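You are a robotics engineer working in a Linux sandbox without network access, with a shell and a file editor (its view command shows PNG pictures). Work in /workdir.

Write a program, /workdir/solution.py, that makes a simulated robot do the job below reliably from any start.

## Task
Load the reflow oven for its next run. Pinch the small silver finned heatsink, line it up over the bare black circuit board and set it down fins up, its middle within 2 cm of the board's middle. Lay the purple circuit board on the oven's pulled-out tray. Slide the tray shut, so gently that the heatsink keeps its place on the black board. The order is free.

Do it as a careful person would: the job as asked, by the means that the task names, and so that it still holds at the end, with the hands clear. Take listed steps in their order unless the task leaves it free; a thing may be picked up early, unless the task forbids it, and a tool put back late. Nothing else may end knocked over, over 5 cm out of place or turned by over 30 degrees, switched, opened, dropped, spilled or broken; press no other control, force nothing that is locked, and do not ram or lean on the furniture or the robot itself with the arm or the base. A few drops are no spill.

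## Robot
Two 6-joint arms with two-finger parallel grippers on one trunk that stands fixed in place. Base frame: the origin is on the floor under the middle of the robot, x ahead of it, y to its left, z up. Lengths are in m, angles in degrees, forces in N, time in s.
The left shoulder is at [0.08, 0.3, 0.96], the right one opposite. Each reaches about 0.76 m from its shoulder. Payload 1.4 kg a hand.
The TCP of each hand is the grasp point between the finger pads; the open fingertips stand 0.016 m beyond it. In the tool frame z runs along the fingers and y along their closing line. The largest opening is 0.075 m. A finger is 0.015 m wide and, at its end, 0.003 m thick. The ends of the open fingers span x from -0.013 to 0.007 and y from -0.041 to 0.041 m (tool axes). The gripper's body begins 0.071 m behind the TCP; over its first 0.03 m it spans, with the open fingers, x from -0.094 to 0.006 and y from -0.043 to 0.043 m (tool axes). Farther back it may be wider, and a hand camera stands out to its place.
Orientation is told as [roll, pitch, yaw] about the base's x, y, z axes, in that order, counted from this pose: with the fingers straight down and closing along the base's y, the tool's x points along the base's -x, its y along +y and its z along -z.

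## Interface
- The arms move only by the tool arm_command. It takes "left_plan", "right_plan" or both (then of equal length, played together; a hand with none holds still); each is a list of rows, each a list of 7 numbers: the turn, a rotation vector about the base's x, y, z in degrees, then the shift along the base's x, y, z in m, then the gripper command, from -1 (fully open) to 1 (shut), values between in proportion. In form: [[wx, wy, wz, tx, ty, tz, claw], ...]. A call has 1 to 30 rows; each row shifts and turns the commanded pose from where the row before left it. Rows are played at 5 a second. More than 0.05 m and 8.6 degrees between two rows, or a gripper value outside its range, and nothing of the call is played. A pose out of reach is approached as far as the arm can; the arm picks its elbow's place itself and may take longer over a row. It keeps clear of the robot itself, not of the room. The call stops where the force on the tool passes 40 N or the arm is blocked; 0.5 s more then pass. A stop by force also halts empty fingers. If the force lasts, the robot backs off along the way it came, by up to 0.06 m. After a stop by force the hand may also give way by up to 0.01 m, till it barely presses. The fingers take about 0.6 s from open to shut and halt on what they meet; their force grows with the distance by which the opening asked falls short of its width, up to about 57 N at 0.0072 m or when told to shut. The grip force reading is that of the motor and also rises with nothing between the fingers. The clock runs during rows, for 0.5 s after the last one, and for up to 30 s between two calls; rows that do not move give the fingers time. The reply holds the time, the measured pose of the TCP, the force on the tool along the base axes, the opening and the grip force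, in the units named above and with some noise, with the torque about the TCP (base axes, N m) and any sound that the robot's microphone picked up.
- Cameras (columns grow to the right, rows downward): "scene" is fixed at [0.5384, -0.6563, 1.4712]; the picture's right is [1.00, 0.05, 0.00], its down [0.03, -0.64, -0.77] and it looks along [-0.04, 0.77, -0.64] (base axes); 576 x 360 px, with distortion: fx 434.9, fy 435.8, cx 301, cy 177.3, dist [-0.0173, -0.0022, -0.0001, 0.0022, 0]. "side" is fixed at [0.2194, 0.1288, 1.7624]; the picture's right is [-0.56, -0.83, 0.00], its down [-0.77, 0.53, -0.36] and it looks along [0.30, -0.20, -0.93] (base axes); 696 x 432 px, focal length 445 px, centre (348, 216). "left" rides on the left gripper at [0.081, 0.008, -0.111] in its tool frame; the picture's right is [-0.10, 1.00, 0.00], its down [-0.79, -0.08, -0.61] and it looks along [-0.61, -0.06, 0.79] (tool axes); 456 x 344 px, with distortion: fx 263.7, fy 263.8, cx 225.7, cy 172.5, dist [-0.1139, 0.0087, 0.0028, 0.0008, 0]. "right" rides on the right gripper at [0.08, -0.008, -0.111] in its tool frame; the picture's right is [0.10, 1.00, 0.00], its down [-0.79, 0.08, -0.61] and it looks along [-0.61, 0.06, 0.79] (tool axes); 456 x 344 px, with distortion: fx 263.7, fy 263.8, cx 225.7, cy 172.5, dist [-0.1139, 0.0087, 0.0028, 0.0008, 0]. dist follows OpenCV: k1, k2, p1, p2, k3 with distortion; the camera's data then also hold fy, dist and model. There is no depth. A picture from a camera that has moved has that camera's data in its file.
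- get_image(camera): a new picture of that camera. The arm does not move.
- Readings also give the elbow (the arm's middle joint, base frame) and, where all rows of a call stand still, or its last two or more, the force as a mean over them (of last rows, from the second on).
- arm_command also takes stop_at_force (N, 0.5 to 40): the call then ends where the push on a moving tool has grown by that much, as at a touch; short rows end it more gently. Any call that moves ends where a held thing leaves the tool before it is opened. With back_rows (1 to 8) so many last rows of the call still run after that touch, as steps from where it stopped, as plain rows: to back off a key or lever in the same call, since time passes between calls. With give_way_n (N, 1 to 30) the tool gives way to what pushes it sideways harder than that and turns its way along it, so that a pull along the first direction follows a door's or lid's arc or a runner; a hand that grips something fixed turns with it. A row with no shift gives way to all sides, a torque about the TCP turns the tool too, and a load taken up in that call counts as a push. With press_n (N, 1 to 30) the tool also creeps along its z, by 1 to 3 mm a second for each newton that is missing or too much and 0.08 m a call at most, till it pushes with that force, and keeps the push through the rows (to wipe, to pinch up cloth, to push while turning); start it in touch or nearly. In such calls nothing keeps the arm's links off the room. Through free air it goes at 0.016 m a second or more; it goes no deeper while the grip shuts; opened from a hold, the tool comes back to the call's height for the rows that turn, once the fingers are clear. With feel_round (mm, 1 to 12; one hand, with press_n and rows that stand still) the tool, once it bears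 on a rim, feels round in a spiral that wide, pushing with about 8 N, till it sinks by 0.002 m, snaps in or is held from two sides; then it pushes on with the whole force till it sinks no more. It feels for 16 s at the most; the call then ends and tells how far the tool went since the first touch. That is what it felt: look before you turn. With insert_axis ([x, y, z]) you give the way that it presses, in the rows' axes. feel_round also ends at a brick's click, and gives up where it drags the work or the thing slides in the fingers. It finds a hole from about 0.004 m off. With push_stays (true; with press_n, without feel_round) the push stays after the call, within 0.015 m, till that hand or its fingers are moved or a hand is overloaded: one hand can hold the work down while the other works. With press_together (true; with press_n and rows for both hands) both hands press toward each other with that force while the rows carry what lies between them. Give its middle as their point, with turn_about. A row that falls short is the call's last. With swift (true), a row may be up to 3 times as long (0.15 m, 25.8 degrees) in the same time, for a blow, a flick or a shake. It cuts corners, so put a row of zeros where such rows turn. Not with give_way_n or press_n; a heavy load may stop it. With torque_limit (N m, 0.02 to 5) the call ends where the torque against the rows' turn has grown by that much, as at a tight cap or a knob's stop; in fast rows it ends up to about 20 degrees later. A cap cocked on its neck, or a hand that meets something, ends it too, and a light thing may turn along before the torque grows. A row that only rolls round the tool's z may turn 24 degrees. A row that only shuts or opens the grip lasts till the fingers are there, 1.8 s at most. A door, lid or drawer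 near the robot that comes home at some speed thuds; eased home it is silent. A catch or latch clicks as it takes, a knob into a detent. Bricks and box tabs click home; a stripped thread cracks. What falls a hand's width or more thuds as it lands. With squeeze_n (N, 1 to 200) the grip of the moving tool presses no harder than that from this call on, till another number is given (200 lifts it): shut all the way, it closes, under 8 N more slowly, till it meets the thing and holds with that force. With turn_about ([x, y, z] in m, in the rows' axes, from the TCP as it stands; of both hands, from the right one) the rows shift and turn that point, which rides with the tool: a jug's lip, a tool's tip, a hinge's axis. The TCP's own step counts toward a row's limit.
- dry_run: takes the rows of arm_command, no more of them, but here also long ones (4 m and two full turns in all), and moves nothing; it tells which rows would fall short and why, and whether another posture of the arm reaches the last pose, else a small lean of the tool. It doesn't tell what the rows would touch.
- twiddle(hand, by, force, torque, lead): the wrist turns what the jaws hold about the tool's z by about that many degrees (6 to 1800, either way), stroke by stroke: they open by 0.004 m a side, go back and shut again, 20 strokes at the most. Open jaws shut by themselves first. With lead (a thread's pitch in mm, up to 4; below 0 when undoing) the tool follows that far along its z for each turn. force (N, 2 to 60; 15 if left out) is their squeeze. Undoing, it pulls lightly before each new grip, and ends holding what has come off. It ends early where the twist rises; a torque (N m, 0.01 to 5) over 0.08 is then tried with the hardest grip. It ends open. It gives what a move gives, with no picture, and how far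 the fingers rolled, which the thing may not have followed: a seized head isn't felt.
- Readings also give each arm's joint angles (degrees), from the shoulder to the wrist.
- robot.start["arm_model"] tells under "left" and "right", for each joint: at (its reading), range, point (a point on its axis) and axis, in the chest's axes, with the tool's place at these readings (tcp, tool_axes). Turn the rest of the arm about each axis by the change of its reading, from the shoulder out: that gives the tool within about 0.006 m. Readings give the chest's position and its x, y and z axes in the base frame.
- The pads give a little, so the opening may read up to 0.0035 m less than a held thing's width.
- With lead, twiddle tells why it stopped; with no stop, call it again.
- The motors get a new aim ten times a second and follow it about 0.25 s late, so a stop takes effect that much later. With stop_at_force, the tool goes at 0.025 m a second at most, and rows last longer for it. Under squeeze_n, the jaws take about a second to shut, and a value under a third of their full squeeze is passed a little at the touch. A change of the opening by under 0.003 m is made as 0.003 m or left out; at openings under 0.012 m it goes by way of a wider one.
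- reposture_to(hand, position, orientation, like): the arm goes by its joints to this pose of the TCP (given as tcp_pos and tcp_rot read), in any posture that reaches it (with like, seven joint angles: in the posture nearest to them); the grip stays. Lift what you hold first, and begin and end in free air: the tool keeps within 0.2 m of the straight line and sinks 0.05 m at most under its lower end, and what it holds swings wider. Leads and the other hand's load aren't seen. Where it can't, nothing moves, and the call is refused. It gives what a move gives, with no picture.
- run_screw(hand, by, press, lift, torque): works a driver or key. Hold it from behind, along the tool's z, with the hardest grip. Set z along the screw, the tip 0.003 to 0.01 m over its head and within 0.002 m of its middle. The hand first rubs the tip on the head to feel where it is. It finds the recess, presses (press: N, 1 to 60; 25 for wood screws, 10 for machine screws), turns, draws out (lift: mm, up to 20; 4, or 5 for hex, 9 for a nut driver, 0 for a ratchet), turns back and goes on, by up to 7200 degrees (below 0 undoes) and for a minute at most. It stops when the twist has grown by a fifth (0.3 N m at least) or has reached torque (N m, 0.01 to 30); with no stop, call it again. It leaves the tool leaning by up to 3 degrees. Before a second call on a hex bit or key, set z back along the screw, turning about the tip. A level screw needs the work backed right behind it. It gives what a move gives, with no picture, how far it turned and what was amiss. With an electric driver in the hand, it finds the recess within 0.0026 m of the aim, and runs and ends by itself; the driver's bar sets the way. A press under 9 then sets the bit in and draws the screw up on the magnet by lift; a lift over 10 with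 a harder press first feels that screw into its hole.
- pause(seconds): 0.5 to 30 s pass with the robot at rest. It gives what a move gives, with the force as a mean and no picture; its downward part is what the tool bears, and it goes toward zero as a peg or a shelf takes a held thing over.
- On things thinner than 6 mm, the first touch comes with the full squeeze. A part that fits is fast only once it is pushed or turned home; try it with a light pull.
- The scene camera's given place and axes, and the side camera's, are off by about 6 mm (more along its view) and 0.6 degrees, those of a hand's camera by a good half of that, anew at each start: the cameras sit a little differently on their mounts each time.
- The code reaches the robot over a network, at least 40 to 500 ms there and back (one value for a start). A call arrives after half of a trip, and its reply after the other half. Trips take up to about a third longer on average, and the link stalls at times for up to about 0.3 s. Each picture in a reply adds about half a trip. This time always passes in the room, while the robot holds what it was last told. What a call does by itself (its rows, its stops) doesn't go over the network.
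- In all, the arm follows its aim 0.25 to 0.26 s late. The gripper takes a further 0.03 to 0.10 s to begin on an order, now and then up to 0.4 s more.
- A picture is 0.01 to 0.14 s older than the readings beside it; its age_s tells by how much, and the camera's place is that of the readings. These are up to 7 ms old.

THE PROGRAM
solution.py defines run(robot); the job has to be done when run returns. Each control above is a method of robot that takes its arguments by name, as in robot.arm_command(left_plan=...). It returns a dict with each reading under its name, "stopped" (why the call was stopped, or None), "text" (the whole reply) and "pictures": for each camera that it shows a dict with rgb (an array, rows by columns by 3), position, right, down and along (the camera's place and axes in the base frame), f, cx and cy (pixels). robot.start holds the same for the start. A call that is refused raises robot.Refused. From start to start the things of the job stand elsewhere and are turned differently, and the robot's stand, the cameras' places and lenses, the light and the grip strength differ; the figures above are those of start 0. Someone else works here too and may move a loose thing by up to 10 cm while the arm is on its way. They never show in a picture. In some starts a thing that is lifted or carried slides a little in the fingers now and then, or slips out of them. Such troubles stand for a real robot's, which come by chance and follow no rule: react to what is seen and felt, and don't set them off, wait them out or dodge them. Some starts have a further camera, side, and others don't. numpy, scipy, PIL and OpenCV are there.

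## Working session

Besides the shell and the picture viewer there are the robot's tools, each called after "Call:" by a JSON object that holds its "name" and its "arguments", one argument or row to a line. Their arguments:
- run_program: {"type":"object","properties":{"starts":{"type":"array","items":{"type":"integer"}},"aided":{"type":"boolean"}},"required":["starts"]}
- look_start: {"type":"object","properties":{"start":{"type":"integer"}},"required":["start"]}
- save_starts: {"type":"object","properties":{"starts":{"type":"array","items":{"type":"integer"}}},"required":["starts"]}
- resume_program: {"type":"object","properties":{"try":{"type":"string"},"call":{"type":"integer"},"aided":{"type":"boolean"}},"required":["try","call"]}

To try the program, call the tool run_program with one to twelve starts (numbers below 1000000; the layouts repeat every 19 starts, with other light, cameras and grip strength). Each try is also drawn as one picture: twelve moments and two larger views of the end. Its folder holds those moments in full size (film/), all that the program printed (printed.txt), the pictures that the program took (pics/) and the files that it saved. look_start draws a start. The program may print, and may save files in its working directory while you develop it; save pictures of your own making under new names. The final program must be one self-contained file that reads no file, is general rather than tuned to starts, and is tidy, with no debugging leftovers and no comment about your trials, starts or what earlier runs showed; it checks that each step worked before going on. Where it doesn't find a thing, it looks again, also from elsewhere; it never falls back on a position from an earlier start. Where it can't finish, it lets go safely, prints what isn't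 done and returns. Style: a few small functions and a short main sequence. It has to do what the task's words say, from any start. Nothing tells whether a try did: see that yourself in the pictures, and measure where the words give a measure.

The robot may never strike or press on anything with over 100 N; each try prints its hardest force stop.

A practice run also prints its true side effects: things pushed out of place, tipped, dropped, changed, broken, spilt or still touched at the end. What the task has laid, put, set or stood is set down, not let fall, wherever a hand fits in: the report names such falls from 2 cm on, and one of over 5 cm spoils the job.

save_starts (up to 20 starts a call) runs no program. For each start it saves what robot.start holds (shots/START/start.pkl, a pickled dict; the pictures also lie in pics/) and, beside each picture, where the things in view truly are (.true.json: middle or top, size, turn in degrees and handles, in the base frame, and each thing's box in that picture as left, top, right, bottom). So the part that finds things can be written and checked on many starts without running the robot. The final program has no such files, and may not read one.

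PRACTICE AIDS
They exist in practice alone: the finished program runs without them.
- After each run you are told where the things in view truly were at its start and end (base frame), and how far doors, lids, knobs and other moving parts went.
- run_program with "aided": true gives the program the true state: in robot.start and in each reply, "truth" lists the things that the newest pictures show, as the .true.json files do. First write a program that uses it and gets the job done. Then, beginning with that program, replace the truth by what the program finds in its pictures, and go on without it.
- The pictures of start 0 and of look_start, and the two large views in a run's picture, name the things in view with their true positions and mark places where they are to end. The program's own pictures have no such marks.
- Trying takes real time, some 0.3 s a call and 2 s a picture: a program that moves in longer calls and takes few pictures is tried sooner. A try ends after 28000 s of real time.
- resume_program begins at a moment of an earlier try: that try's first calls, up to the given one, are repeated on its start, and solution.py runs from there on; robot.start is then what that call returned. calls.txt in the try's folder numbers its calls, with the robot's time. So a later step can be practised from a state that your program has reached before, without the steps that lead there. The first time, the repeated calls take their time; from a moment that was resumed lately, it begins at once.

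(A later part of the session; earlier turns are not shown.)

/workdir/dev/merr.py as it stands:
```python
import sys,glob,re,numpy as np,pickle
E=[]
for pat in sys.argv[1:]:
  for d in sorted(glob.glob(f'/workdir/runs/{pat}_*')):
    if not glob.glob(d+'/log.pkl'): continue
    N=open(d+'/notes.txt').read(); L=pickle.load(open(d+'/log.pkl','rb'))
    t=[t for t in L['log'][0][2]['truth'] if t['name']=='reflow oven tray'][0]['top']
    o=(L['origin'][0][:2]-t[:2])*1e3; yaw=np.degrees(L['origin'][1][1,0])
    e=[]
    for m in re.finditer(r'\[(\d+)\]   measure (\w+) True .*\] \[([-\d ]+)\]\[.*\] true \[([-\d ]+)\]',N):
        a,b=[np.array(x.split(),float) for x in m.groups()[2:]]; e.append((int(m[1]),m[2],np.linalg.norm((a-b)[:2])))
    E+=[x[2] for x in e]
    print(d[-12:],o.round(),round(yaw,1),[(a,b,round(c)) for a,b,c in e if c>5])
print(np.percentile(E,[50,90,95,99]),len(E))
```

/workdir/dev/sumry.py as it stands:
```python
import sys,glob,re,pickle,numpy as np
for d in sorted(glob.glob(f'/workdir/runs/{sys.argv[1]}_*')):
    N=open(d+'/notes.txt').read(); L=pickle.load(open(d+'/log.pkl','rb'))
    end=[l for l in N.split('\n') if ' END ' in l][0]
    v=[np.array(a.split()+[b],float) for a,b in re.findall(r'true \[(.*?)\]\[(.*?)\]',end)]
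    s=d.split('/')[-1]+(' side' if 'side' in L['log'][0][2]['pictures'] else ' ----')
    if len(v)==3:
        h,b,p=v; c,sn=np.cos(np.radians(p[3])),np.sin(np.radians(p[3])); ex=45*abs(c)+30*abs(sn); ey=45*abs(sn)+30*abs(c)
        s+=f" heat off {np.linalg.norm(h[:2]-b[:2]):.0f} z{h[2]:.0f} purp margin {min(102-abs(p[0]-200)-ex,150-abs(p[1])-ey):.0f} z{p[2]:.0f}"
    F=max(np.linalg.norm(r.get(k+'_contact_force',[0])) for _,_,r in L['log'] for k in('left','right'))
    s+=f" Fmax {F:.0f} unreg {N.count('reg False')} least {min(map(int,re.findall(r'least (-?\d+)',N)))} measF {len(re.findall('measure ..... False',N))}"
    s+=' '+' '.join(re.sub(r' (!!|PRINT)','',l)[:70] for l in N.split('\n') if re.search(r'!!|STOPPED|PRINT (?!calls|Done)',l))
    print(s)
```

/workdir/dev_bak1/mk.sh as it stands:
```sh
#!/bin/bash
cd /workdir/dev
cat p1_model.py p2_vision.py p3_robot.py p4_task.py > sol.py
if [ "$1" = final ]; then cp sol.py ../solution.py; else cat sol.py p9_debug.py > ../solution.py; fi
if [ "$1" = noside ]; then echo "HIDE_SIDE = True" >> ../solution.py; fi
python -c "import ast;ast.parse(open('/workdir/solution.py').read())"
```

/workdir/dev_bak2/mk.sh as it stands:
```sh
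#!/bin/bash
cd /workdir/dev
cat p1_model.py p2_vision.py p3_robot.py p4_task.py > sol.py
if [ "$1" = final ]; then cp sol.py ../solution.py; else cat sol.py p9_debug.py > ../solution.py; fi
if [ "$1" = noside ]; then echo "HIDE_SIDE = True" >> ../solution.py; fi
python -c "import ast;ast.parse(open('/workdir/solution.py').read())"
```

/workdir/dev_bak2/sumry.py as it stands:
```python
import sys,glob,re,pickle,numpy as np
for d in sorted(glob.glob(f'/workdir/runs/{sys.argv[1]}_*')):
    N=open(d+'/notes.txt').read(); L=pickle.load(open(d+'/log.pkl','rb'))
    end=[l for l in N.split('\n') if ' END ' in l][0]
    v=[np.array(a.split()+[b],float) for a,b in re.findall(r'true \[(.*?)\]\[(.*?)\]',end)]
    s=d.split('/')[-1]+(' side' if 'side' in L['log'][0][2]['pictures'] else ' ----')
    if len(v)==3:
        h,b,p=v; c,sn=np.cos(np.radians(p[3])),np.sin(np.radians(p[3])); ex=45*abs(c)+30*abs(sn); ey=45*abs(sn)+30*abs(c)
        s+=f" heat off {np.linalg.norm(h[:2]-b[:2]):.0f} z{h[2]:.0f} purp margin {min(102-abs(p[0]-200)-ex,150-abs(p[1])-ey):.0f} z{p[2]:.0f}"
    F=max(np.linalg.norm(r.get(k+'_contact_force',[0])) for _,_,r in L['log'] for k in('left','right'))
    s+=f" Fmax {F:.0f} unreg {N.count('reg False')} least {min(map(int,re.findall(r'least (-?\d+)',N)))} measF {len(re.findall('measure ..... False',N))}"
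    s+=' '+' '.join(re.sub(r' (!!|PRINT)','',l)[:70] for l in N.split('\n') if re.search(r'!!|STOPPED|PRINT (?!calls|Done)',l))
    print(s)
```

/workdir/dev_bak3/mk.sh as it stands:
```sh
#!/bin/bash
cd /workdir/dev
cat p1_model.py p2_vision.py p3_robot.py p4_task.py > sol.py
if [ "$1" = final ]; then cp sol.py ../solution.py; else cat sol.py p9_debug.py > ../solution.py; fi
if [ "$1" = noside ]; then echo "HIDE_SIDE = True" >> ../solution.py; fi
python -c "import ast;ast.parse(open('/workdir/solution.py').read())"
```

Call:
{"name": "run_program", "arguments": {
  "starts": [300,301,302,303,304,305,306,307,308,309,310,311],
  "aided": true
}}

```text
start 300: the program ran to its end; ended at 335 s after 243 calls; force stops 0; side effects: none; picture: runs/030_start300/film.png
truly, at the start (base frame, m): heatsink middle [0.486, -0.289, 0.861], turned 70.0 degrees; bare bus board middle [0.622, 0.044, 0.887], turned -78.0 degrees; lighting board middle [0.424, 0.201, 0.857], turned 62.0 degrees; reflow oven tray top [0.59, 0.05, 0.886], turned -90.0 degrees; reflow oven drawer middle [0.545, 0.05, 0.899], slid to 0.2 (shut 0.0, open 0.2); stencil printer lid middle [0.603, 0.47, 0.884], turned to -0.0 degrees (shut 0.0, open 100.0); stencil squeegee middle [0.619, 0.54, 0.913], slid to 0.0 (shut 0.0, open 0.14); crimper lever middle [0.553, -0.6, 1.033], turned to -38.0 degrees (shut -38.0, open 2.0); inspection microscope save button middle [0.655, -0.39, 0.883], slid to -0.0 (shut 0.0, open 0.003); reflow oven start button middle [0.686, 0.0, 1.022], slid to -0.0 (shut 0.0, open 0.003); inspection microscope  switch middle [0.665, -0.262, 0.885], turned to -7.0 degrees (shut -7.0, open 7.0)
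truly, at the end (base frame, m): reflow oven drawer middle [0.745, 0.05, 0.899], slid to 0.0 (shut 0.0, open 0.2); crimper lever middle [0.553, -0.6, 1.033], turned to -38.0 degrees (shut -38.0, open 2.0); stencil printer lid middle [0.603, 0.47, 0.884], turned to -0.0 degrees (shut 0.0, open 100.0); inspection microscope save button middle [0.655, -0.39, 0.883], slid to -0.0 (shut 0.0, open 0.003); inspection microscope  switch middle [0.665, -0.262, 0.885], turned to -7.0 degrees (shut -7.0, open 7.0); stencil squeegee middle [0.619, 0.54, 0.913], slid to 0.0 (shut 0.0, open 0.14)
truly, parts that move: reflow oven drawer slides from 0 (shut) to 200 (open) mm: 200 at the start, -0 to 200 on the way, 0 at the end; stencil printer lid turns from 0 (shut) to 100 (open) degrees: -0 at the start, -0 to -0 on the way, -0 at the end; stencil squeegee slides from 0 (shut) to 140 (open) mm: 0 at the start, 0 to 0 on the way, 0 at the end; crimper lever turns from -38 (shut) to 2 (open) degrees: -38 at the start, -38 to -38 on the way, -38 at the end; inspection microscope save button slides from 0 (shut) to 3 (open) mm: -0 at the start, -0 to -0 on the way, -0 at the end; reflow oven start button slides from 0 (shut) to 3 (open) mm: -0 at the start, -0 to -0 on the way, -0 at the end; inspection microscope  switch turns from -7 (shut) to 7 (open) degrees: -7 at the start, -7 to -7 on the way, -7 at the end; reflow oven power switch turns from -7 (shut) to 7 (open) degrees: -7 at the start, -7 to -7 on the way, -7 at the end
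Done: the tray is loaded and shut.
calls 244 cpu 34

start 301: the program ran to its end; ended at 321 s after 227 calls; force stops 0; side effects: none; picture: runs/030_start301/film.png
truly, at the start (base frame, m): heatsink middle [0.461, -0.176, 0.861], turned 149.0 degrees; bare bus board middle [0.511, 0.115, 0.887], turned -132.0 degrees; lighting board middle [0.492, 0.362, 0.857], turned 135.0 degrees; reflow oven tray top [0.54, 0.15, 0.886], turned -90.0 degrees; reflow oven drawer middle [0.495, 0.15, 0.899], slid to 0.2 (shut 0.0, open 0.2); inspection microscope save button middle [0.605, -0.29, 0.883], slid to -0.0 (shut 0.0, open 0.003); inspection microscope  switch middle [0.615, -0.162, 0.885], turned to -7.0 degrees (shut -7.0, open 7.0); crimper lever middle [0.503, -0.5, 1.033], turned to -38.0 degrees (shut -38.0, open 2.0); inspection microscope middle [0.7, -0.23, 1.015], turned -90.0 degrees; stencil printer lid middle [0.553, 0.57, 0.884], turned to -0.0 degrees (shut 0.0, open 100.0); microscope head middle [0.712, -0.23, 1.072], slid to 0.0 (shut 0.0, open 0.03); reflow oven power switch middle [0.634, 0.03, 1.022], turned to -7.0 degrees (shut -7.0, open 7.0); stencil squeegee middle [0.569, 0.64, 0.913], slid to 0.0 (shut 0.0, open 0.14)
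truly, at the end (base frame, m): reflow oven drawer middle [0.695, 0.15, 0.899], slid to 0.0 (shut 0.0, open 0.2); crimper lever middle [0.503, -0.5, 1.033], turned to -38.0 degrees (shut -38.0, open 2.0); inspection microscope save button middle [0.605, -0.29, 0.883], slid to -0.0 (shut 0.0, open 0.003); stencil printer lid middle [0.553, 0.57, 0.884], turned to -0.0 degrees (shut 0.0, open 100.0); inspection microscope  switch middle [0.615, -0.162, 0.885], turned to -7.0 degrees (shut -7.0, open 7.0); reflow oven start button middle [0.636, 0.1, 1.022], slid to -0.0 (shut 0.0, open 0.003); stencil squeegee middle [0.569, 0.64, 0.913], slid to 0.0 (shut 0.0, open 0.14)
truly, parts that move: reflow oven drawer slides from 0 (shut) to 200 (open) mm: 200 at the start, 0 to 200 on the way, 0 at the end; inspection microscope save button slides from 0 (shut) to 3 (open) mm: -0 at the start, -0 to -0 on the way, -0 at the end; inspection microscope  switch turns from -7 (shut) to 7 (open) degrees: -7 at the start, -7 to -7 on the way, -7 at the end; crimper lever turns from -38 (shut) to 2 (open) degrees: -38 at the start, -38 to -38 on the way, -38 at the end; stencil printer lid turns from 0 (shut) to 100 (open) degrees: -0 at the start, -0 to -0 on the way, -0 at the end; microscope head slides from 0 (shut) to 30 (open) mm: 0 at the start, 0 to 0 on the way, 0 at the end; reflow oven power switch turns from -7 (shut) to 7 (open) degrees: -7 at the start, -7 to -7 on the way, -7 at the end; stencil squeegee slides from 0 (shut) to 140 (open) mm: 0 at the start, 0 to 0 on the way, 0 at the end
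Done: the tray is loaded and shut.
calls 228 cpu 28

start 302: the program ran to its end; ended at 349 s after 232 calls; force stops 0; side effects: none; picture: runs/030_start302/film.png
truly, at the start (base frame, m): heatsink middle [0.37, -0.155, 0.861], turned -123.0 degrees; bare bus board middle [0.556, 0.098, 0.887], turned 11.0 degrees; lighting board middle [0.448, 0.368, 0.857], turned -113.0 degrees; reflow oven tray top [0.54, 0.15, 0.886], turned -90.0 degrees; reflow oven drawer middle [0.495, 0.15, 0.899], slid to 0.2 (shut 0.0, open 0.2); inspection microscope  switch middle [0.615, -0.162, 0.885], turned to -7.0 degrees (shut -7.0, open 7.0); crimper lever middle [0.503, -0.5, 1.033], turned to -38.0 degrees (shut -38.0, open 2.0); inspection microscope middle [0.7, -0.23, 1.015], turned -90.0 degrees; stencil printer lid middle [0.553, 0.57, 0.884], turned to -0.0 degrees (shut 0.0, open 100.0); microscope head middle [0.712, -0.23, 1.072], slid to 0.0 (shut 0.0, open 0.03); reflow oven start button middle [0.636, 0.1, 1.022], slid to -0.0 (shut 0.0, open 0.003); microscope focus dial middle [0.8, -0.258, 0.99], turned to 0.1 degrees (shut 0.0, open 180.0); reflow oven power switch middle [0.634, 0.03, 1.022], turned to -7.0 degrees (shut -7.0, open 7.0); stencil squeegee middle [0.569, 0.64, 0.913], slid to 0.0 (shut 0.0, open 0.14)
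truly, at the end (base frame, m): reflow oven drawer middle [0.695, 0.15, 0.899], slid to 0.0 (shut 0.0, open 0.2); crimper lever middle [0.503, -0.5, 1.033], turned to -38.0 degrees (shut -38.0, open 2.0); stencil printer lid middle [0.553, 0.57, 0.884], turned to -0.0 degrees (shut 0.0, open 100.0); inspection microscope  switch middle [0.615, -0.162, 0.885], turned to -7.0 degrees (shut -7.0, open 7.0); reflow oven start button middle [0.636, 0.1, 1.022], slid to -0.0 (shut 0.0, open 0.003); stencil squeegee middle [0.569, 0.64, 0.913], slid to 0.0 (shut 0.0, open 0.14)
truly, parts that move: reflow oven drawer slides from 0 (shut) to 200 (open) mm: 200 at the start, -0 to 200 on the way, 0 at the end; inspection microscope  switch turns from -7 (shut) to 7 (open) degrees: -7 at the start, -7 to -7 on the way, -7 at the end; crimper lever turns from -38 (shut) to 2 (open) degrees: -38 at the start, -38 to -38 on the way, -38 at the end; stencil printer lid turns from 0 (shut) to 100 (open) degrees: -0 at the start, -0 to -0 on the way, -0 at the end; microscope head slides from 0 (shut) to 30 (open) mm: 0 at the start, 0 to 0 on the way, 0 at the end; reflow oven start button slides from 0 (shut) to 3 (open) mm: -0 at the start, -0 to -0 on the way, -0 at the end; microscope focus dial turns from 0 (shut) to 180 (open) degrees: 0.1 at the start, 0.1 to 0.1 on the way, 0.1 at the end; reflow oven power switch turns from -7 (shut) to 7 (open) degrees: -7 at the start, -7 to -7 on the way, -7 at the end
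Looking again: the purple board is not where it seemed to be.
Done: the tray is loaded and shut.
calls 233 cpu 38

start 303: the program ran to its end; ended at 847 s after 499 calls; force stops 0; side effects: none; picture: runs/030_start303/film.png
truly, at the start (base frame, m): heatsink middle [0.558, -0.192, 0.861], turned 97.0 degrees; bare bus board middle [0.582, -0.026, 0.887], turned -154.0 degrees; lighting board middle [0.42, 0.102, 0.857], turned 109.0 degrees; reflow oven tray top [0.59, 0.0, 0.886], turned -90.0 degrees; reflow oven drawer middle [0.545, 0.0, 0.899], slid to 0.2 (shut 0.0, open 0.2); stencil printer lid middle [0.603, 0.42, 0.884], turned to -0.0 degrees (shut 0.0, open 100.0); inspection microscope  switch middle [0.665, -0.312, 0.885], turned to -7.0 degrees (shut -7.0, open 7.0); inspection microscope save button middle [0.655, -0.44, 0.883], slid to -0.0 (shut 0.0, open 0.003); stencil squeegee middle [0.619, 0.49, 0.913], slid to 0.0 (shut 0.0, open 0.14); reflow oven power switch middle [0.684, -0.12, 1.022], turned to -7.0 degrees (shut -7.0, open 7.0); inspection microscope middle [0.75, -0.38, 1.015], turned -90.0 degrees; reflow oven start button middle [0.686, -0.05, 1.022], slid to -0.0 (shut 0.0, open 0.003); crimper lever middle [0.553, -0.65, 1.033], turned to -38.0 degrees (shut -38.0, open 2.0); microscope head middle [0.762, -0.38, 1.072], slid to 0.0 (shut 0.0, open 0.03)
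truly, at the end (base frame, m): reflow oven drawer middle [0.745, 0.0, 0.899], slid to 0.0 (shut 0.0, open 0.2); stencil printer lid middle [0.603, 0.42, 0.884], turned to -0.0 degrees (shut 0.0, open 100.0); stencil squeegee middle [0.619, 0.49, 0.913], slid to 0.0 (shut 0.0, open 0.14); inspection microscope  switch middle [0.665, -0.312, 0.885], turned to -7.0 degrees (shut -7.0, open 7.0); inspection microscope save button middle [0.655, -0.44, 0.883], slid to -0.0 (shut 0.0, open 0.003); crimper lever middle [0.553, -0.65, 1.033], turned to -38.0 degrees (shut -38.0, open 2.0); reflow oven power switch middle [0.684, -0.12, 1.022], turned to -7.0 degrees (shut -7.0, open 7.0)
truly, parts that move: reflow oven drawer slides from 0 (shut) to 200 (open) mm: 200 at the start, -0 to 200 on the way, 0 at the end; stencil printer lid turns from 0 (shut) to 100 (open) degrees: -0 at the start, -0 to -0 on the way, -0 at the end; inspection microscope  switch turns from -7 (shut) to 7 (open) degrees: -7 at the start, -7 to -7 on the way, -7 at the end; inspection microscope save button slides from 0 (shut) to 3 (open) mm: -0 at the start, -0 to -0 on the way, -0 at the end; stencil squeegee slides from 0 (shut) to 140 (open) mm: 0 at the start, 0 to 0 on the way, 0 at the end; reflow oven power switch turns from -7 (shut) to 7 (open) degrees: -7 at the start, -7 to -7 on the way, -7 at the end; reflow oven start button slides from 0 (shut) to 3 (open) mm: -0 at the start, -0 to -0 on the way, -0 at the end; crimper lever turns from -38 (shut) to 2 (open) degrees: -38 at the start, -38 to -38 on the way, -38 at the end
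Looking again: the fingers closed to 0.025 m, not on the purple board.
Looking again: the fingers closed to 0.024 m, not on the purple board.
Looking again: the fingers closed to 0.024 m, not on the purple board.
Looking again: the fingers closed to 0.025 m, not on the purple board.
Looking again: the fingers closed to 0.025 m, not on the purple board.
Looking again: the fingers closed to 0.024 m, not on the purple board.
Looking again: the fingers closed to 0.024 m, not on the purple board.
Done: the tray is loaded and shut.
calls 500 cpu 88

start 304: the program ran to its end; ended at 338 s after 241 calls; force stops 0; side effects: none; picture: runs/030_start304/film.png
truly, at the start (base frame, m): heatsink middle [0.617, -0.248, 0.861], turned 110.0 degrees; bare bus board middle [0.683, -0.096, 0.887], turned 153.0 degrees; lighting board middle [0.479, 0.145, 0.857], turned -171.0 degrees; reflow oven tray top [0.64, -0.05, 0.886], turned -90.0 degrees; reflow oven drawer middle [0.595, -0.05, 0.899], slid to 0.2 (shut 0.0, open 0.2); stencil printer lid middle [0.653, 0.37, 0.884], turned to -0.0 degrees (shut 0.0, open 100.0); stencil squeegee middle [0.669, 0.44, 0.913], slid to 0.0 (shut 0.0, open 0.14); inspection microscope  switch middle [0.715, -0.362, 0.885], turned to -7.0 degrees (shut -7.0, open 7.0); inspection microscope save button middle [0.705, -0.49, 0.883], slid to -0.0 (shut 0.0, open 0.003); reflow oven power switch middle [0.734, -0.17, 1.022], turned to -7.0 degrees (shut -7.0, open 7.0); reflow oven start button middle [0.736, -0.1, 1.022], slid to -0.0 (shut 0.0, open 0.003); inspection microscope middle [0.8, -0.43, 1.015], turned -90.0 degrees
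truly, at the end (base frame, m): reflow oven drawer middle [0.795, -0.05, 0.899], slid to 0.0 (shut 0.0, open 0.2); stencil printer lid middle [0.653, 0.37, 0.884], turned to -0.0 degrees (shut 0.0, open 100.0); stencil squeegee middle [0.669, 0.44, 0.913], slid to 0.0 (shut 0.0, open 0.14)
truly, parts that move: reflow oven drawer slides from 0 (shut) to 200 (open) mm: 200 at the start, -0 to 200 on the way, 0 at the end; stencil printer lid turns from 0 (shut) to 100 (open) degrees: -0 at the start, -0 to -0 on the way, -0 at the end; stencil squeegee slides from 0 (shut) to 140 (open) mm: 0 at the start, 0 to 0 on the way, 0 at the end; inspection microscope  switch turns from -7 (shut) to 7 (open) degrees: -7 at the start, -7 to -7 on the way, -7 at the end; inspection microscope save button slides from 0 (shut) to 3 (open) mm: -0 at the start, -0 to -0 on the way, -0 at the end; reflow oven power switch turns from -7 (shut) to 7 (open) degrees: -7 at the start, -7 to -7 on the way, -7 at the end; reflow oven start button slides from 0 (shut) to 3 (open) mm: -0 at the start, -0 to -0 on the way, -0 at the end; crimper lever turns from -38 (shut) to 2 (open) degrees: -38 at the start, -38 to -38 on the way, -38 at the end
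Done: the tray is loaded and shut.
calls 242 cpu 29

start 305: the program ran to its end; ended at 290 s after 206 calls; force stops 0; side effects: none; picture: runs/030_start305/film.png
truly, at the start (base frame, m): heatsink middle [0.414, -0.088, 0.861], turned 65.0 degrees; bare bus board middle [0.549, 0.042, 0.887], turned -84.0 degrees; lighting board middle [0.484, 0.361, 0.857], turned -165.0 degrees; reflow oven tray top [0.54, 0.15, 0.886], turned -90.0 degrees; reflow oven drawer middle [0.495, 0.15, 0.899], slid to 0.2 (shut 0.0, open 0.2); inspection microscope save button middle [0.605, -0.29, 0.883], slid to -0.0 (shut 0.0, open 0.003); inspection microscope  switch middle [0.615, -0.162, 0.885], turned to -7.0 degrees (shut -7.0, open 7.0); crimper lever middle [0.503, -0.5, 1.033], turned to -38.0 degrees (shut -38.0, open 2.0); inspection microscope middle [0.7, -0.23, 1.015], turned -90.0 degrees; stencil printer lid middle [0.553, 0.57, 0.884], turned to -0.0 degrees (shut 0.0, open 100.0); microscope head middle [0.712, -0.23, 1.072], slid to 0.0 (shut 0.0, open 0.03); reflow oven start button middle [0.636, 0.1, 1.022], slid to -0.0 (shut 0.0, open 0.003); microscope focus dial middle [0.8, -0.258, 0.99], turned to 0.1 degrees (shut 0.0, open 180.0); reflow oven power switch middle [0.634, 0.03, 1.022], turned to -7.0 degrees (shut -7.0, open 7.0); stencil squeegee middle [0.569, 0.64, 0.913], slid to 0.0 (shut 0.0, open 0.14)
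truly, at the end (base frame, m): reflow oven drawer middle [0.695, 0.15, 0.899], slid to 0.0 (shut 0.0, open 0.2); crimper lever middle [0.503, -0.5, 1.033], turned to -38.0 degrees (shut -38.0, open 2.0); inspection microscope save button middle [0.605, -0.29, 0.883], slid to -0.0 (shut 0.0, open 0.003); stencil printer lid middle [0.553, 0.57, 0.884], turned to -0.0 degrees (shut 0.0, open 100.0); inspection microscope  switch middle [0.615, -0.162, 0.885], turned to -7.0 degrees (shut -7.0, open 7.0); reflow oven start button middle [0.636, 0.1, 1.022], slid to -0.0 (shut 0.0, open 0.003); stencil squeegee middle [0.569, 0.64, 0.913], slid to 0.0 (shut 0.0, open 0.14)
truly, parts that move: reflow oven drawer slides from 0 (shut) to 200 (open) mm: 200 at the start, -0 to 200 on the way, 0 at the end; inspection microscope save button slides from 0 (shut) to 3 (open) mm: -0 at the start, -0 to -0 on the way, -0 at the end; inspection microscope  switch turns from -7 (shut) to 7 (open) degrees: -7 at the start, -7 to -7 on the way, -7 at the end; crimper lever turns from -38 (shut) to 2 (open) degrees: -38 at the start, -38 to -38 on the way, -38 at the end; stencil printer lid turns from 0 (shut) to 100 (open) degrees: -0 at the start, -0 to -0 on the way, -0 at the end; microscope head slides from 0 (shut) to 30 (open) mm: 0 at the start, 0 to 0 on the way, 0 at the end; reflow oven start button slides from 0 (shut) to 3 (open) mm: -0 at the start, -0 to -0 on the way, -0 at the end; microscope focus dial turns from 0 (shut) to 180 (open) degrees: 0.1 at the start, 0.1 to 0.1 on the way, 0.1 at the end
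Done: the tray is loaded and shut.
calls 207 cpu 29

start 306: the program ran to its end; ended at 410 s after 249 calls; force stops 0; side effects: none; picture: runs/030_start306/film.png
truly, at the start (base frame, m): heatsink middle [0.584, -0.181, 0.861], turned 63.0 degrees; bare bus board middle [0.609, 0.025, 0.887], turned 119.0 degrees; lighting board middle [0.437, 0.262, 0.857], turned 112.0 degrees; reflow oven tray top [0.59, 0.0, 0.886], turned -90.0 degrees; reflow oven drawer middle [0.545, 0.0, 0.899], slid to 0.2 (shut 0.0, open 0.2); stencil printer lid middle [0.603, 0.42, 0.884], turned to -0.0 degrees (shut 0.0, open 100.0); inspection microscope  switch middle [0.665, -0.312, 0.885], turned to -7.0 degrees (shut -7.0, open 7.0); stencil squeegee middle [0.619, 0.49, 0.913], slid to 0.0 (shut 0.0, open 0.14); reflow oven power switch middle [0.684, -0.12, 1.022], turned to -7.0 degrees (shut -7.0, open 7.0); inspection microscope middle [0.75, -0.38, 1.015], turned -90.0 degrees; reflow oven start button middle [0.686, -0.05, 1.022], slid to -0.0 (shut 0.0, open 0.003); microscope head middle [0.762, -0.38, 1.072], slid to 0.0 (shut 0.0, open 0.03)
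truly, at the end (base frame, m): reflow oven drawer middle [0.745, 0.0, 0.899], slid to 0.0 (shut 0.0, open 0.2); stencil printer lid middle [0.603, 0.42, 0.884], turned to -0.0 degrees (shut 0.0, open 100.0); stencil squeegee middle [0.619, 0.49, 0.913], slid to 0.0 (shut 0.0, open 0.14); inspection microscope  switch middle [0.665, -0.312, 0.885], turned to -7.0 degrees (shut -7.0, open 7.0); crimper lever middle [0.553, -0.65, 1.033], turned to -38.0 degrees (shut -38.0, open 2.0)
truly, parts that move: reflow oven drawer slides from 0 (shut) to 200 (open) mm: 200 at the start, -0 to 200 on the way, 0 at the end; stencil printer lid turns from 0 (shut) to 100 (open) degrees: -0 at the start, -0 to -0 on the way, -0 at the end; inspection microscope  switch turns from -7 (shut) to 7 (open) degrees: -7 at the start, -7 to -7 on the way, -7 at the end; stencil squeegee slides from 0 (shut) to 140 (open) mm: 0 at the start, 0 to 0 on the way, 0 at the end; reflow oven power switch turns from -7 (shut) to 7 (open) degrees: -7 at the start, -7 to -7 on the way, -7 at the end; reflow oven start button slides from 0 (shut) to 3 (open) mm: -0 at the start, -0 to -0 on the way, -0 at the end; microscope head slides from 0 (shut) to 30 (open) mm: 0 at the start, 0 to 0 on the way, 0 at the end; crimper lever turns from -38 (shut) to 2 (open) degrees: -38 at the start, -38 to -38 on the way, -38 at the end
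Done: the tray is loaded and shut.
calls 250 cpu 33

start 307: the program ran to its end; ended at 304 s after 228 calls; force stops 0; side effects: none; picture: runs/030_start307/film.png
truly, at the start (base frame, m): heatsink middle [0.455, -0.339, 0.861], turned 133.0 degrees; bare bus board middle [0.577, 0.017, 0.887], turned 112.0 degrees; lighting board middle [0.433, 0.238, 0.857], turned -47.0 degrees; reflow oven tray top [0.59, 0.0, 0.886], turned -90.0 degrees; reflow oven drawer middle [0.545, 0.0, 0.899], slid to 0.2 (shut 0.0, open 0.2); stencil printer lid middle [0.603, 0.42, 0.884], turned to -0.0 degrees (shut 0.0, open 100.0); stencil squeegee middle [0.619, 0.49, 0.913], slid to 0.0 (shut 0.0, open 0.14); inspection microscope save button middle [0.655, -0.44, 0.883], slid to -0.0 (shut 0.0, open 0.003); inspection microscope  switch middle [0.665, -0.312, 0.885], turned to -7.0 degrees (shut -7.0, open 7.0); silicone mat middle [0.52, -0.93, 0.852], turned -90.0 degrees
truly, at the end (base frame, m): reflow oven drawer middle [0.745, 0.0, 0.899], slid to 0.0 (shut 0.0, open 0.2); stencil printer lid middle [0.603, 0.42, 0.884], turned to -0.0 degrees (shut 0.0, open 100.0); stencil squeegee middle [0.619, 0.49, 0.913], slid to 0.0 (shut 0.0, open 0.14); inspection microscope  switch middle [0.665, -0.312, 0.885], turned to -7.0 degrees (shut -7.0, open 7.0); inspection microscope save button middle [0.655, -0.44, 0.883], slid to -0.0 (shut 0.0, open 0.003); crimper lever middle [0.553, -0.65, 1.033], turned to -38.0 degrees (shut -38.0, open 2.0)
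truly, parts that move: reflow oven drawer slides from 0 (shut) to 200 (open) mm: 200 at the start, -0 to 200 on the way, 0 at the end; stencil printer lid turns from 0 (shut) to 100 (open) degrees: -0 at the start, -0 to -0 on the way, -0 at the end; stencil squeegee slides from 0 (shut) to 140 (open) mm: 0 at the start, 0 to 0 on the way, 0 at the end; inspection microscope save button slides from 0 (shut) to 3 (open) mm: -0 at the start, -0 to -0 on the way, -0 at the end; inspection microscope  switch turns from -7 (shut) to 7 (open) degrees: -7 at the start, -7 to -7 on the way, -7 at the end; crimper lever turns from -38 (shut) to 2 (open) degrees: -38 at the start, -38 to -38 on the way, -38 at the end; reflow oven start button slides from 0 (shut) to 3 (open) mm: -0 at the start, -0 to -0 on the way, -0 at the end; reflow oven power switch turns from -7 (shut) to 7 (open) degrees: -7 at the start, -7 to -7 on the way, -7 at the end
Done: the tray is loaded and shut.
calls 229 cpu 31

start 308: the program ran to its end; ended at 343 s after 233 calls; force stops 0; side effects: none; picture: runs/030_start308/film.png
truly, at the start (base frame, m): heatsink middle [0.406, -0.256, 0.861], turned -10.0 degrees; bare bus board middle [0.496, 0.116, 0.887], turned -49.0 degrees; lighting board middle [0.444, 0.306, 0.857], turned -104.0 degrees; reflow oven tray top [0.49, 0.1, 0.886], turned -90.0 degrees; reflow oven drawer middle [0.445, 0.1, 0.899], slid to 0.2 (shut 0.0, open 0.2); stencil printer lid middle [0.503, 0.52, 0.884], turned to -0.0 degrees (shut 0.0, open 100.0); inspection microscope save button middle [0.555, -0.34, 0.883], slid to -0.0 (shut 0.0, open 0.003); inspection microscope  switch middle [0.565, -0.212, 0.885], turned to -7.0 degrees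 (shut -7.0, open 7.0); stencil squeegee middle [0.519, 0.59, 0.913], slid to 0.0 (shut 0.0, open 0.14); crimper lever middle [0.453, -0.55, 1.033], turned to -38.0 degrees (shut -38.0, open 2.0); inspection microscope middle [0.65, -0.28, 1.015], turned -90.0 degrees; reflow oven power switch middle [0.584, -0.02, 1.022], turned to -7.0 degrees (shut -7.0, open 7.0); microscope head middle [0.662, -0.28, 1.072], slid to 0.0 (shut 0.0, open 0.03); reflow oven middle [0.74, 0.1, 0.955], turned -90.0 degrees
truly, at the end (base frame, m): reflow oven drawer middle [0.645, 0.1, 0.899], slid to 0.0 (shut 0.0, open 0.2); crimper lever middle [0.453, -0.55, 1.033], turned to -38.0 degrees (shut -38.0, open 2.0); inspection microscope save button middle [0.555, -0.34, 0.883], slid to -0.0 (shut 0.0, open 0.003); inspection microscope  switch middle [0.565, -0.212, 0.885], turned to -7.0 degrees (shut -7.0, open 7.0); stencil printer lid middle [0.503, 0.52, 0.884], turned to -0.0 degrees (shut 0.0, open 100.0); microscope head middle [0.662, -0.28, 1.072], slid to 0.0 (shut 0.0, open 0.03); stencil squeegee middle [0.519, 0.59, 0.913], slid to 0.0 (shut 0.0, open 0.14); inspection microscope middle [0.65, -0.28, 1.015], turned -90.0 degrees; reflow oven start button middle [0.586, 0.05, 1.022], slid to -0.0 (shut 0.0, open 0.003); reflow oven power switch middle [0.584, -0.02, 1.022], turned to -7.0 degrees (shut -7.0, open 7.0)
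truly, parts that move: reflow oven drawer slides from 0 (shut) to 200 (open) mm: 200 at the start, -0 to 200 on the way, 0 at the end; stencil printer lid turns from 0 (shut) to 100 (open) degrees: -0 at the start, -0 to -0 on the way, -0 at the end; inspection microscope save button slides from 0 (shut) to 3 (open) mm: -0 at the start, -0 to -0 on the way, -0 at the end; inspection microscope  switch turns from -7 (shut) to 7 (open) degrees: -7 at the start, -7 to -7 on the way, -7 at the end; stencil squeegee slides from 0 (shut) to 140 (open) mm: 0 at the start, 0 to 0 on the way, 0 at the end; crimper lever turns from -38 (shut) to 2 (open) degrees: -38 at the start, -38 to -38 on the way, -38 at the end; reflow oven power switch turns from -7 (shut) to 7 (open) degrees: -7 at the start, -7 to -7 on the way, -7 at the end; microscope head slides from 0 (shut) to 30 (open) mm: 0 at the start, 0 to 0 on the way, 0 at the end
Looking again: the heatsink is not where it seemed to be.
Done: the tray is loaded and shut.
calls 234 cpu 35

start 309: the program ran to its end; ended at 318 s after 210 calls; force stops 0; side effects: none; picture: runs/030_start309/film.png
truly, at the start (base frame, m): heatsink middle [0.594, -0.4, 0.861], turned -85.0 degrees; bare bus board middle [0.633, -0.056, 0.887], turned 158.0 degrees; lighting board middle [0.568, 0.14, 0.857], turned -139.0 degrees; reflow oven tray top [0.59, -0.05, 0.886], turned -90.0 degrees; reflow oven drawer middle [0.545, -0.05, 0.899], slid to 0.2 (shut 0.0, open 0.2); stencil printer lid middle [0.603, 0.37, 0.884], turned to -0.0 degrees (shut 0.0, open 100.0); stencil squeegee middle [0.619, 0.44, 0.913], slid to 0.0 (shut 0.0, open 0.14); crimper lever middle [0.553, -0.7, 1.033], turned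 to -38.0 degrees (shut -38.0, open 2.0); inspection microscope save button middle [0.655, -0.49, 0.883], slid to -0.0 (shut 0.0, open 0.003); inspection microscope  switch middle [0.665, -0.362, 0.885], turned to -7.0 degrees (shut -7.0, open 7.0)
truly, at the end (base frame, m): reflow oven drawer middle [0.745, -0.05, 0.899], slid to 0.0 (shut 0.0, open 0.2); stencil printer lid middle [0.603, 0.37, 0.884], turned to -0.0 degrees (shut 0.0, open 100.0); stencil squeegee middle [0.619, 0.44, 0.913], slid to 0.0 (shut 0.0, open 0.14); inspection microscope  switch middle [0.665, -0.362, 0.885], turned to -7.0 degrees (shut -7.0, open 7.0); reflow oven power switch middle [0.684, -0.17, 1.022], turned to -7.0 degrees (shut -7.0, open 7.0); inspection microscope save button middle [0.655, -0.49, 0.883], slid to -0.0 (shut 0.0, open 0.003)
truly, parts that move: reflow oven drawer slides from 0 (shut) to 200 (open) mm: 200 at the start, -0 to 200 on the way, 0 at the end; stencil printer lid turns from 0 (shut) to 100 (open) degrees: -0 at the start, -0 to -0 on the way, -0 at the end; stencil squeegee slides from 0 (shut) to 140 (open) mm: 0 at the start, 0 to 0 on the way, 0 at the end; crimper lever turns from -38 (shut) to 2 (open) degrees: -38 at the start, -38 to -38 on the way, -38 at the end; inspection microscope save button slides from 0 (shut) to 3 (open) mm: -0 at the start, -0 to -0 on the way, -0 at the end; inspection microscope  switch turns from -7 (shut) to 7 (open) degrees: -7 at the start, -7 to -7 on the way, -7 at the end; reflow oven power switch turns from -7 (shut) to 7 (open) degrees: -7 at the start, -7 to -7 on the way, -7 at the end; reflow oven start button slides from 0 (shut) to 3 (open) mm: -0 at the start, -0 to -0 on the way, -0 at the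 end
Done: the tray is loaded and shut.
calls 211 cpu 27

start 310: the program ran to its end; ended at 356 s after 228 calls; force stops 0; side effects: none; picture: runs/030_start310/film.png
truly, at the start (base frame, m): heatsink middle [0.571, -0.347, 0.861], turned 16.0 degrees; bare bus board middle [0.614, -0.011, 0.887], turned 158.0 degrees; lighting board middle [0.433, 0.207, 0.857], turned 158.0 degrees; reflow oven tray top [0.59, 0.0, 0.886], turned -90.0 degrees; reflow oven drawer middle [0.545, 0.0, 0.899], slid to 0.2 (shut 0.0, open 0.2); stencil printer lid middle [0.603, 0.42, 0.884], turned to -0.0 degrees (shut 0.0, open 100.0); stencil squeegee middle [0.619, 0.49, 0.913], slid to 0.0 (shut 0.0, open 0.14); crimper lever middle [0.553, -0.65, 1.033], turned to -38.0 degrees (shut -38.0, open 2.0); inspection microscope save button middle [0.655, -0.44, 0.883], slid to -0.0 (shut 0.0, open 0.003); inspection microscope  switch middle [0.665, -0.312, 0.885], turned to -7.0 degrees (shut -7.0, open 7.0); silicone mat middle [0.52, -0.93, 0.852], turned -90.0 degrees
truly, at the end (base frame, m): reflow oven drawer middle [0.745, 0.0, 0.899], slid to 0.0 (shut 0.0, open 0.2); stencil printer lid middle [0.603, 0.42, 0.884], turned to -0.0 degrees (shut 0.0, open 100.0); stencil squeegee middle [0.619, 0.49, 0.913], slid to 0.0 (shut 0.0, open 0.14); inspection microscope  switch middle [0.665, -0.312, 0.885], turned to -7.0 degrees (shut -7.0, open 7.0); inspection microscope save button middle [0.655, -0.44, 0.883], slid to -0.0 (shut 0.0, open 0.003); crimper lever middle [0.553, -0.65, 1.033], turned to -38.0 degrees (shut -38.0, open 2.0); reflow oven power switch middle [0.684, -0.12, 1.022], turned to -7.0 degrees (shut -7.0, open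 7.0)
truly, parts that move: reflow oven drawer slides from 0 (shut) to 200 (open) mm: 200 at the start, -0 to 200 on the way, 0 at the end; stencil printer lid turns from 0 (shut) to 100 (open) degrees: -0 at the start, -0 to -0 on the way, -0 at the end; stencil squeegee slides from 0 (shut) to 140 (open) mm: 0 at the start, 0 to 0 on the way, 0 at the end; crimper lever turns from -38 (shut) to 2 (open) degrees: -38 at the start, -38 to -38 on the way, -38 at the end; inspection microscope save button slides from 0 (shut) to 3 (open) mm: -0 at the start, -0 to -0 on the way, -0 at the end; inspection microscope  switch turns from -7 (shut) to 7 (open) degrees: -7 at the start, -7 to -7 on the way, -7 at the end; reflow oven start button slides from 0 (shut) to 3 (open) mm: -0 at the start, -0 to -0 on the way, -0 at the end; reflow oven power switch turns from -7 (shut) to 7 (open) degrees: -7 at the start, -7 to -7 on the way, -7 at the end
Done: the tray is loaded and shut.
calls 229 cpu 33

start 311: the program ran to its end; ended at 338 s after 255 calls; force stops 0; side effects: none; picture: runs/030_start311/film.png
truly, at the start (base frame, m): heatsink middle [0.45, -0.327, 0.861], turned 17.0 degrees; bare bus board middle [0.559, 0.056, 0.887], turned -3.0 degrees; lighting board middle [0.46, 0.316, 0.857], turned -91.0 degrees; reflow oven tray top [0.59, 0.05, 0.886], turned -90.0 degrees; reflow oven drawer middle [0.545, 0.05, 0.899], slid to 0.2 (shut 0.0, open 0.2); stencil printer lid middle [0.603, 0.47, 0.884], turned to -0.0 degrees (shut 0.0, open 100.0); stencil squeegee middle [0.619, 0.54, 0.913], slid to 0.0 (shut 0.0, open 0.14); crimper lever middle [0.553, -0.6, 1.033], turned to -38.0 degrees (shut -38.0, open 2.0); inspection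 microscope save button middle [0.655, -0.39, 0.883], slid to -0.0 (shut 0.0, open 0.003); reflow oven start button middle [0.686, 0.0, 1.022], slid to -0.0 (shut 0.0, open 0.003); inspection microscope  switch middle [0.665, -0.262, 0.885], turned to -7.0 degrees (shut -7.0, open 7.0)
truly, at the end (base frame, m): reflow oven drawer middle [0.745, 0.05, 0.899], slid to 0.0 (shut 0.0, open 0.2); crimper lever middle [0.553, -0.6, 1.033], turned to -38.0 degrees (shut -38.0, open 2.0); stencil printer lid middle [0.603, 0.47, 0.884], turned to -0.0 degrees (shut 0.0, open 100.0); inspection microscope save button middle [0.655, -0.39, 0.883], slid to -0.0 (shut 0.0, open 0.003); stencil squeegee middle [0.619, 0.54, 0.913], slid to 0.0 (shut 0.0, open 0.14); inspection microscope  switch middle [0.665, -0.262, 0.885], turned to -7.0 degrees (shut -7.0, open 7.0)
truly, parts that move: reflow oven drawer slides from 0 (shut) to 200 (open) mm: 200 at the start, -0 to 200 on the way, 0 at the end; stencil printer lid turns from 0 (shut) to 100 (open) degrees: -0 at the start, -0 to -0 on the way, -0 at the end; stencil squeegee slides from 0 (shut) to 140 (open) mm: 0 at the start, 0 to 0 on the way, 0 at the end; crimper lever turns from -38 (shut) to 2 (open) degrees: -38 at the start, -38 to -38 on the way, -38 at the end; inspection microscope save button slides from 0 (shut) to 3 (open) mm: -0 at the start, -0 to -0 on the way, -0 at the end; reflow oven start button slides from 0 (shut) to 3 (open) mm: -0 at the start, -0 to -0 on the way, -0 at the end; inspection microscope  switch turns from -7 (shut) to 7 (open) degrees: -7 at the start, -7 to -7 on the way, -7 at the end; reflow oven power switch turns from -7 (shut) to 7 (open) degrees: -7 at the start, -7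 to -7 on the way, -7 at the end
Done: the tray is loaded and shut.
calls 256 cpu 28
```

```bash
cd /workdir/dev; python sumry.py 030; python merr.py 030
```

```text
030_start300 side heat off 1 z899 purp margin 31 z893 Fmax 21 unreg 0 least 8 measF 2 
030_start301 side heat off 7 z899 purp margin 24 z893 Fmax 21 unreg 0 least 12 measF 0 
030_start302 side heat off 4 z899 purp margin 36 z893 Fmax 20 unreg 0 least 15 measF 4 [17] Looking again: the purple board is not where it seemed to be.
030_start303 side heat off 11 z899 purp margin 11 z893 Fmax 23 unreg 0 least 5 measF 1 [33] Looking again: the fingers closed to 0.025 m, not on the purple b [73] Looking again: the fingers closed to 0.024 m, not on the purple b [115] Looking again: the fingers closed to 0.024 m, not on the purple  [150] Looking again: the fingers closed to 0.025 m, not on the purple  [187] Looking again: the fingers closed to 0.025 m, not on the purple  [227] Looking again: the fingers closed to 0.024 m, not on the purple  [264] Looking again: the fingers closed to 0.024 m, not on the purple 
030_start304 side heat off 1 z899 purp margin 28 z893 Fmax 26 unreg 0 least 5 measF 1 
030_start305 side heat off 4 z899 purp margin 29 z893 Fmax 21 unreg 0 least 13 measF 1 [190] heard thud
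030_start306 side heat off 10 z899 purp margin 11 z893 Fmax 23 unreg 0 least 8 measF 1 
030_start307 side heat off 7 z899 purp margin 14 z893 Fmax 22 unreg 0 least 8 measF 3 
030_start308 side heat off 6 z899 purp margin 25 z893 Fmax 17 unreg 0 least 8 measF 1 [102] Looking again: the heatsink is not where it seemed to be. [220] heard thud
030_start309 side heat off 9 z899 purp margin 18 z893 Fmax 25 unreg 0 least 9 measF 1 
030_start310 side heat off 2 z899 purp margin 25 z893 Fmax 24 unreg 0 least 5 measF 2 [214] heard thud
030_start311 side heat off 9 z899 purp margin 25 z893 Fmax 21 unreg 0 least 8 measF 2 
030_start300 [-0.  8.] -1.3 [(190, 'heats', 6)]
030_start301 [1. 4.] 0.1 []
030_start302 [1. 2.] -0.1 []
030_start303 [-2. -3.] 0.1 []
030_start304 [-1.  0.] 0.7 []
030_start305 [ 8. -1.] 0.3 []
030_start306 [ 3. -5.] -0.3 []
030_start307 [-4. -7.] -1.0 []
030_start308 [1. 0.] 0.0 []
030_start309 [-8.  3.] -0.4 [(16, 'purpl', 15), (20, 'purpl', 13)]
030_start310 [-1. -9.] -0.2 []
030_start311 [-3.  8.] -0.2 []
[ 1.          2.82842712  3.16227766 12.86649111] 103
```

```bash
cd /workdir/dev && ls && wc -l p*.py && cat mk.sh && grep -n "fingers closed\|round\|grip" ../runs/030_start303/notes.txt | head -80
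```

```text
calls.py
cam.py
cam2.py
carry.py
chk.py
core0.py
dist.py
dry.py
e1.py
e2.py
e3.py
ed.py
ev.py
feas.py
fitbox.py
fs.py
held.py
herr.py
inhand.py
kin.py
lib.py
log.pkl
mc.pkl
mc.py
mc2.py
mc3.py
mc4.py
merr.py
mk.sh
mq.py
notes.txt
p1_model.py
p2_vision.py
p3_robot.py
p4_task.py
p9_debug.py
patches.py
pre_fric.py
pre_probe.py
pre_resume.py
pre_shut.py
pre_side.py
pre_stop.py
pre_under.py
pt.py
push.py
r1.py
r2.py
rect.py
reg.py
replay.py
rig.py
rshow.py
show.py
slide.py
sol.py
sol008.py
sol012.py
sol013.py
sol016.py
sol017.py
sumry.py
t1.py
t2.py
tm.py
tp.py
tri.py
tv.py
ut.py
ut2.py
  196 p1_model.py
  340 p2_vision.py
  275 p3_robot.py
  589 p4_task.py
   87 p9_debug.py
   14 patches.py
   27 pre_fric.py
   25 pre_probe.py
   14 pre_resume.py
   13 pre_shut.py
    9 pre_side.py
   14 pre_stop.py
   18 pre_under.py
   32 pt.py
   14 push.py
 1667 total
#!/bin/bash
cd /workdir/dev
cat p1_model.py p2_vision.py p3_robot.py p4_task.py > sol.py
if [ "$1" = final ]; then grep -v '# DEBUG' sol.py > ../solution.py; else cat sol.py p9_debug.py > ../solution.py; fi
if [ "$1" = noside ]; then echo "HIDE_SIDE = True" >> ../solution.py; fi
python -c "import ast;ast.parse(open('/workdir/solution.py').read())"
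25:[33] PRINT Looking again: the fingers closed to 0.025 m, not on the purple board.
49:[73] PRINT Looking again: the fingers closed to 0.024 m, not on the purple board.
73:[115] PRINT Looking again: the fingers closed to 0.024 m, not on the purple board.
97:[150] PRINT Looking again: the fingers closed to 0.025 m, not on the purple board.
121:[187] PRINT Looking again: the fingers closed to 0.025 m, not on the purple board.
145:[227] PRINT Looking again: the fingers closed to 0.024 m, not on the purple board.
169:[264] PRINT Looking again: the fingers closed to 0.024 m, not on the purple board.
```

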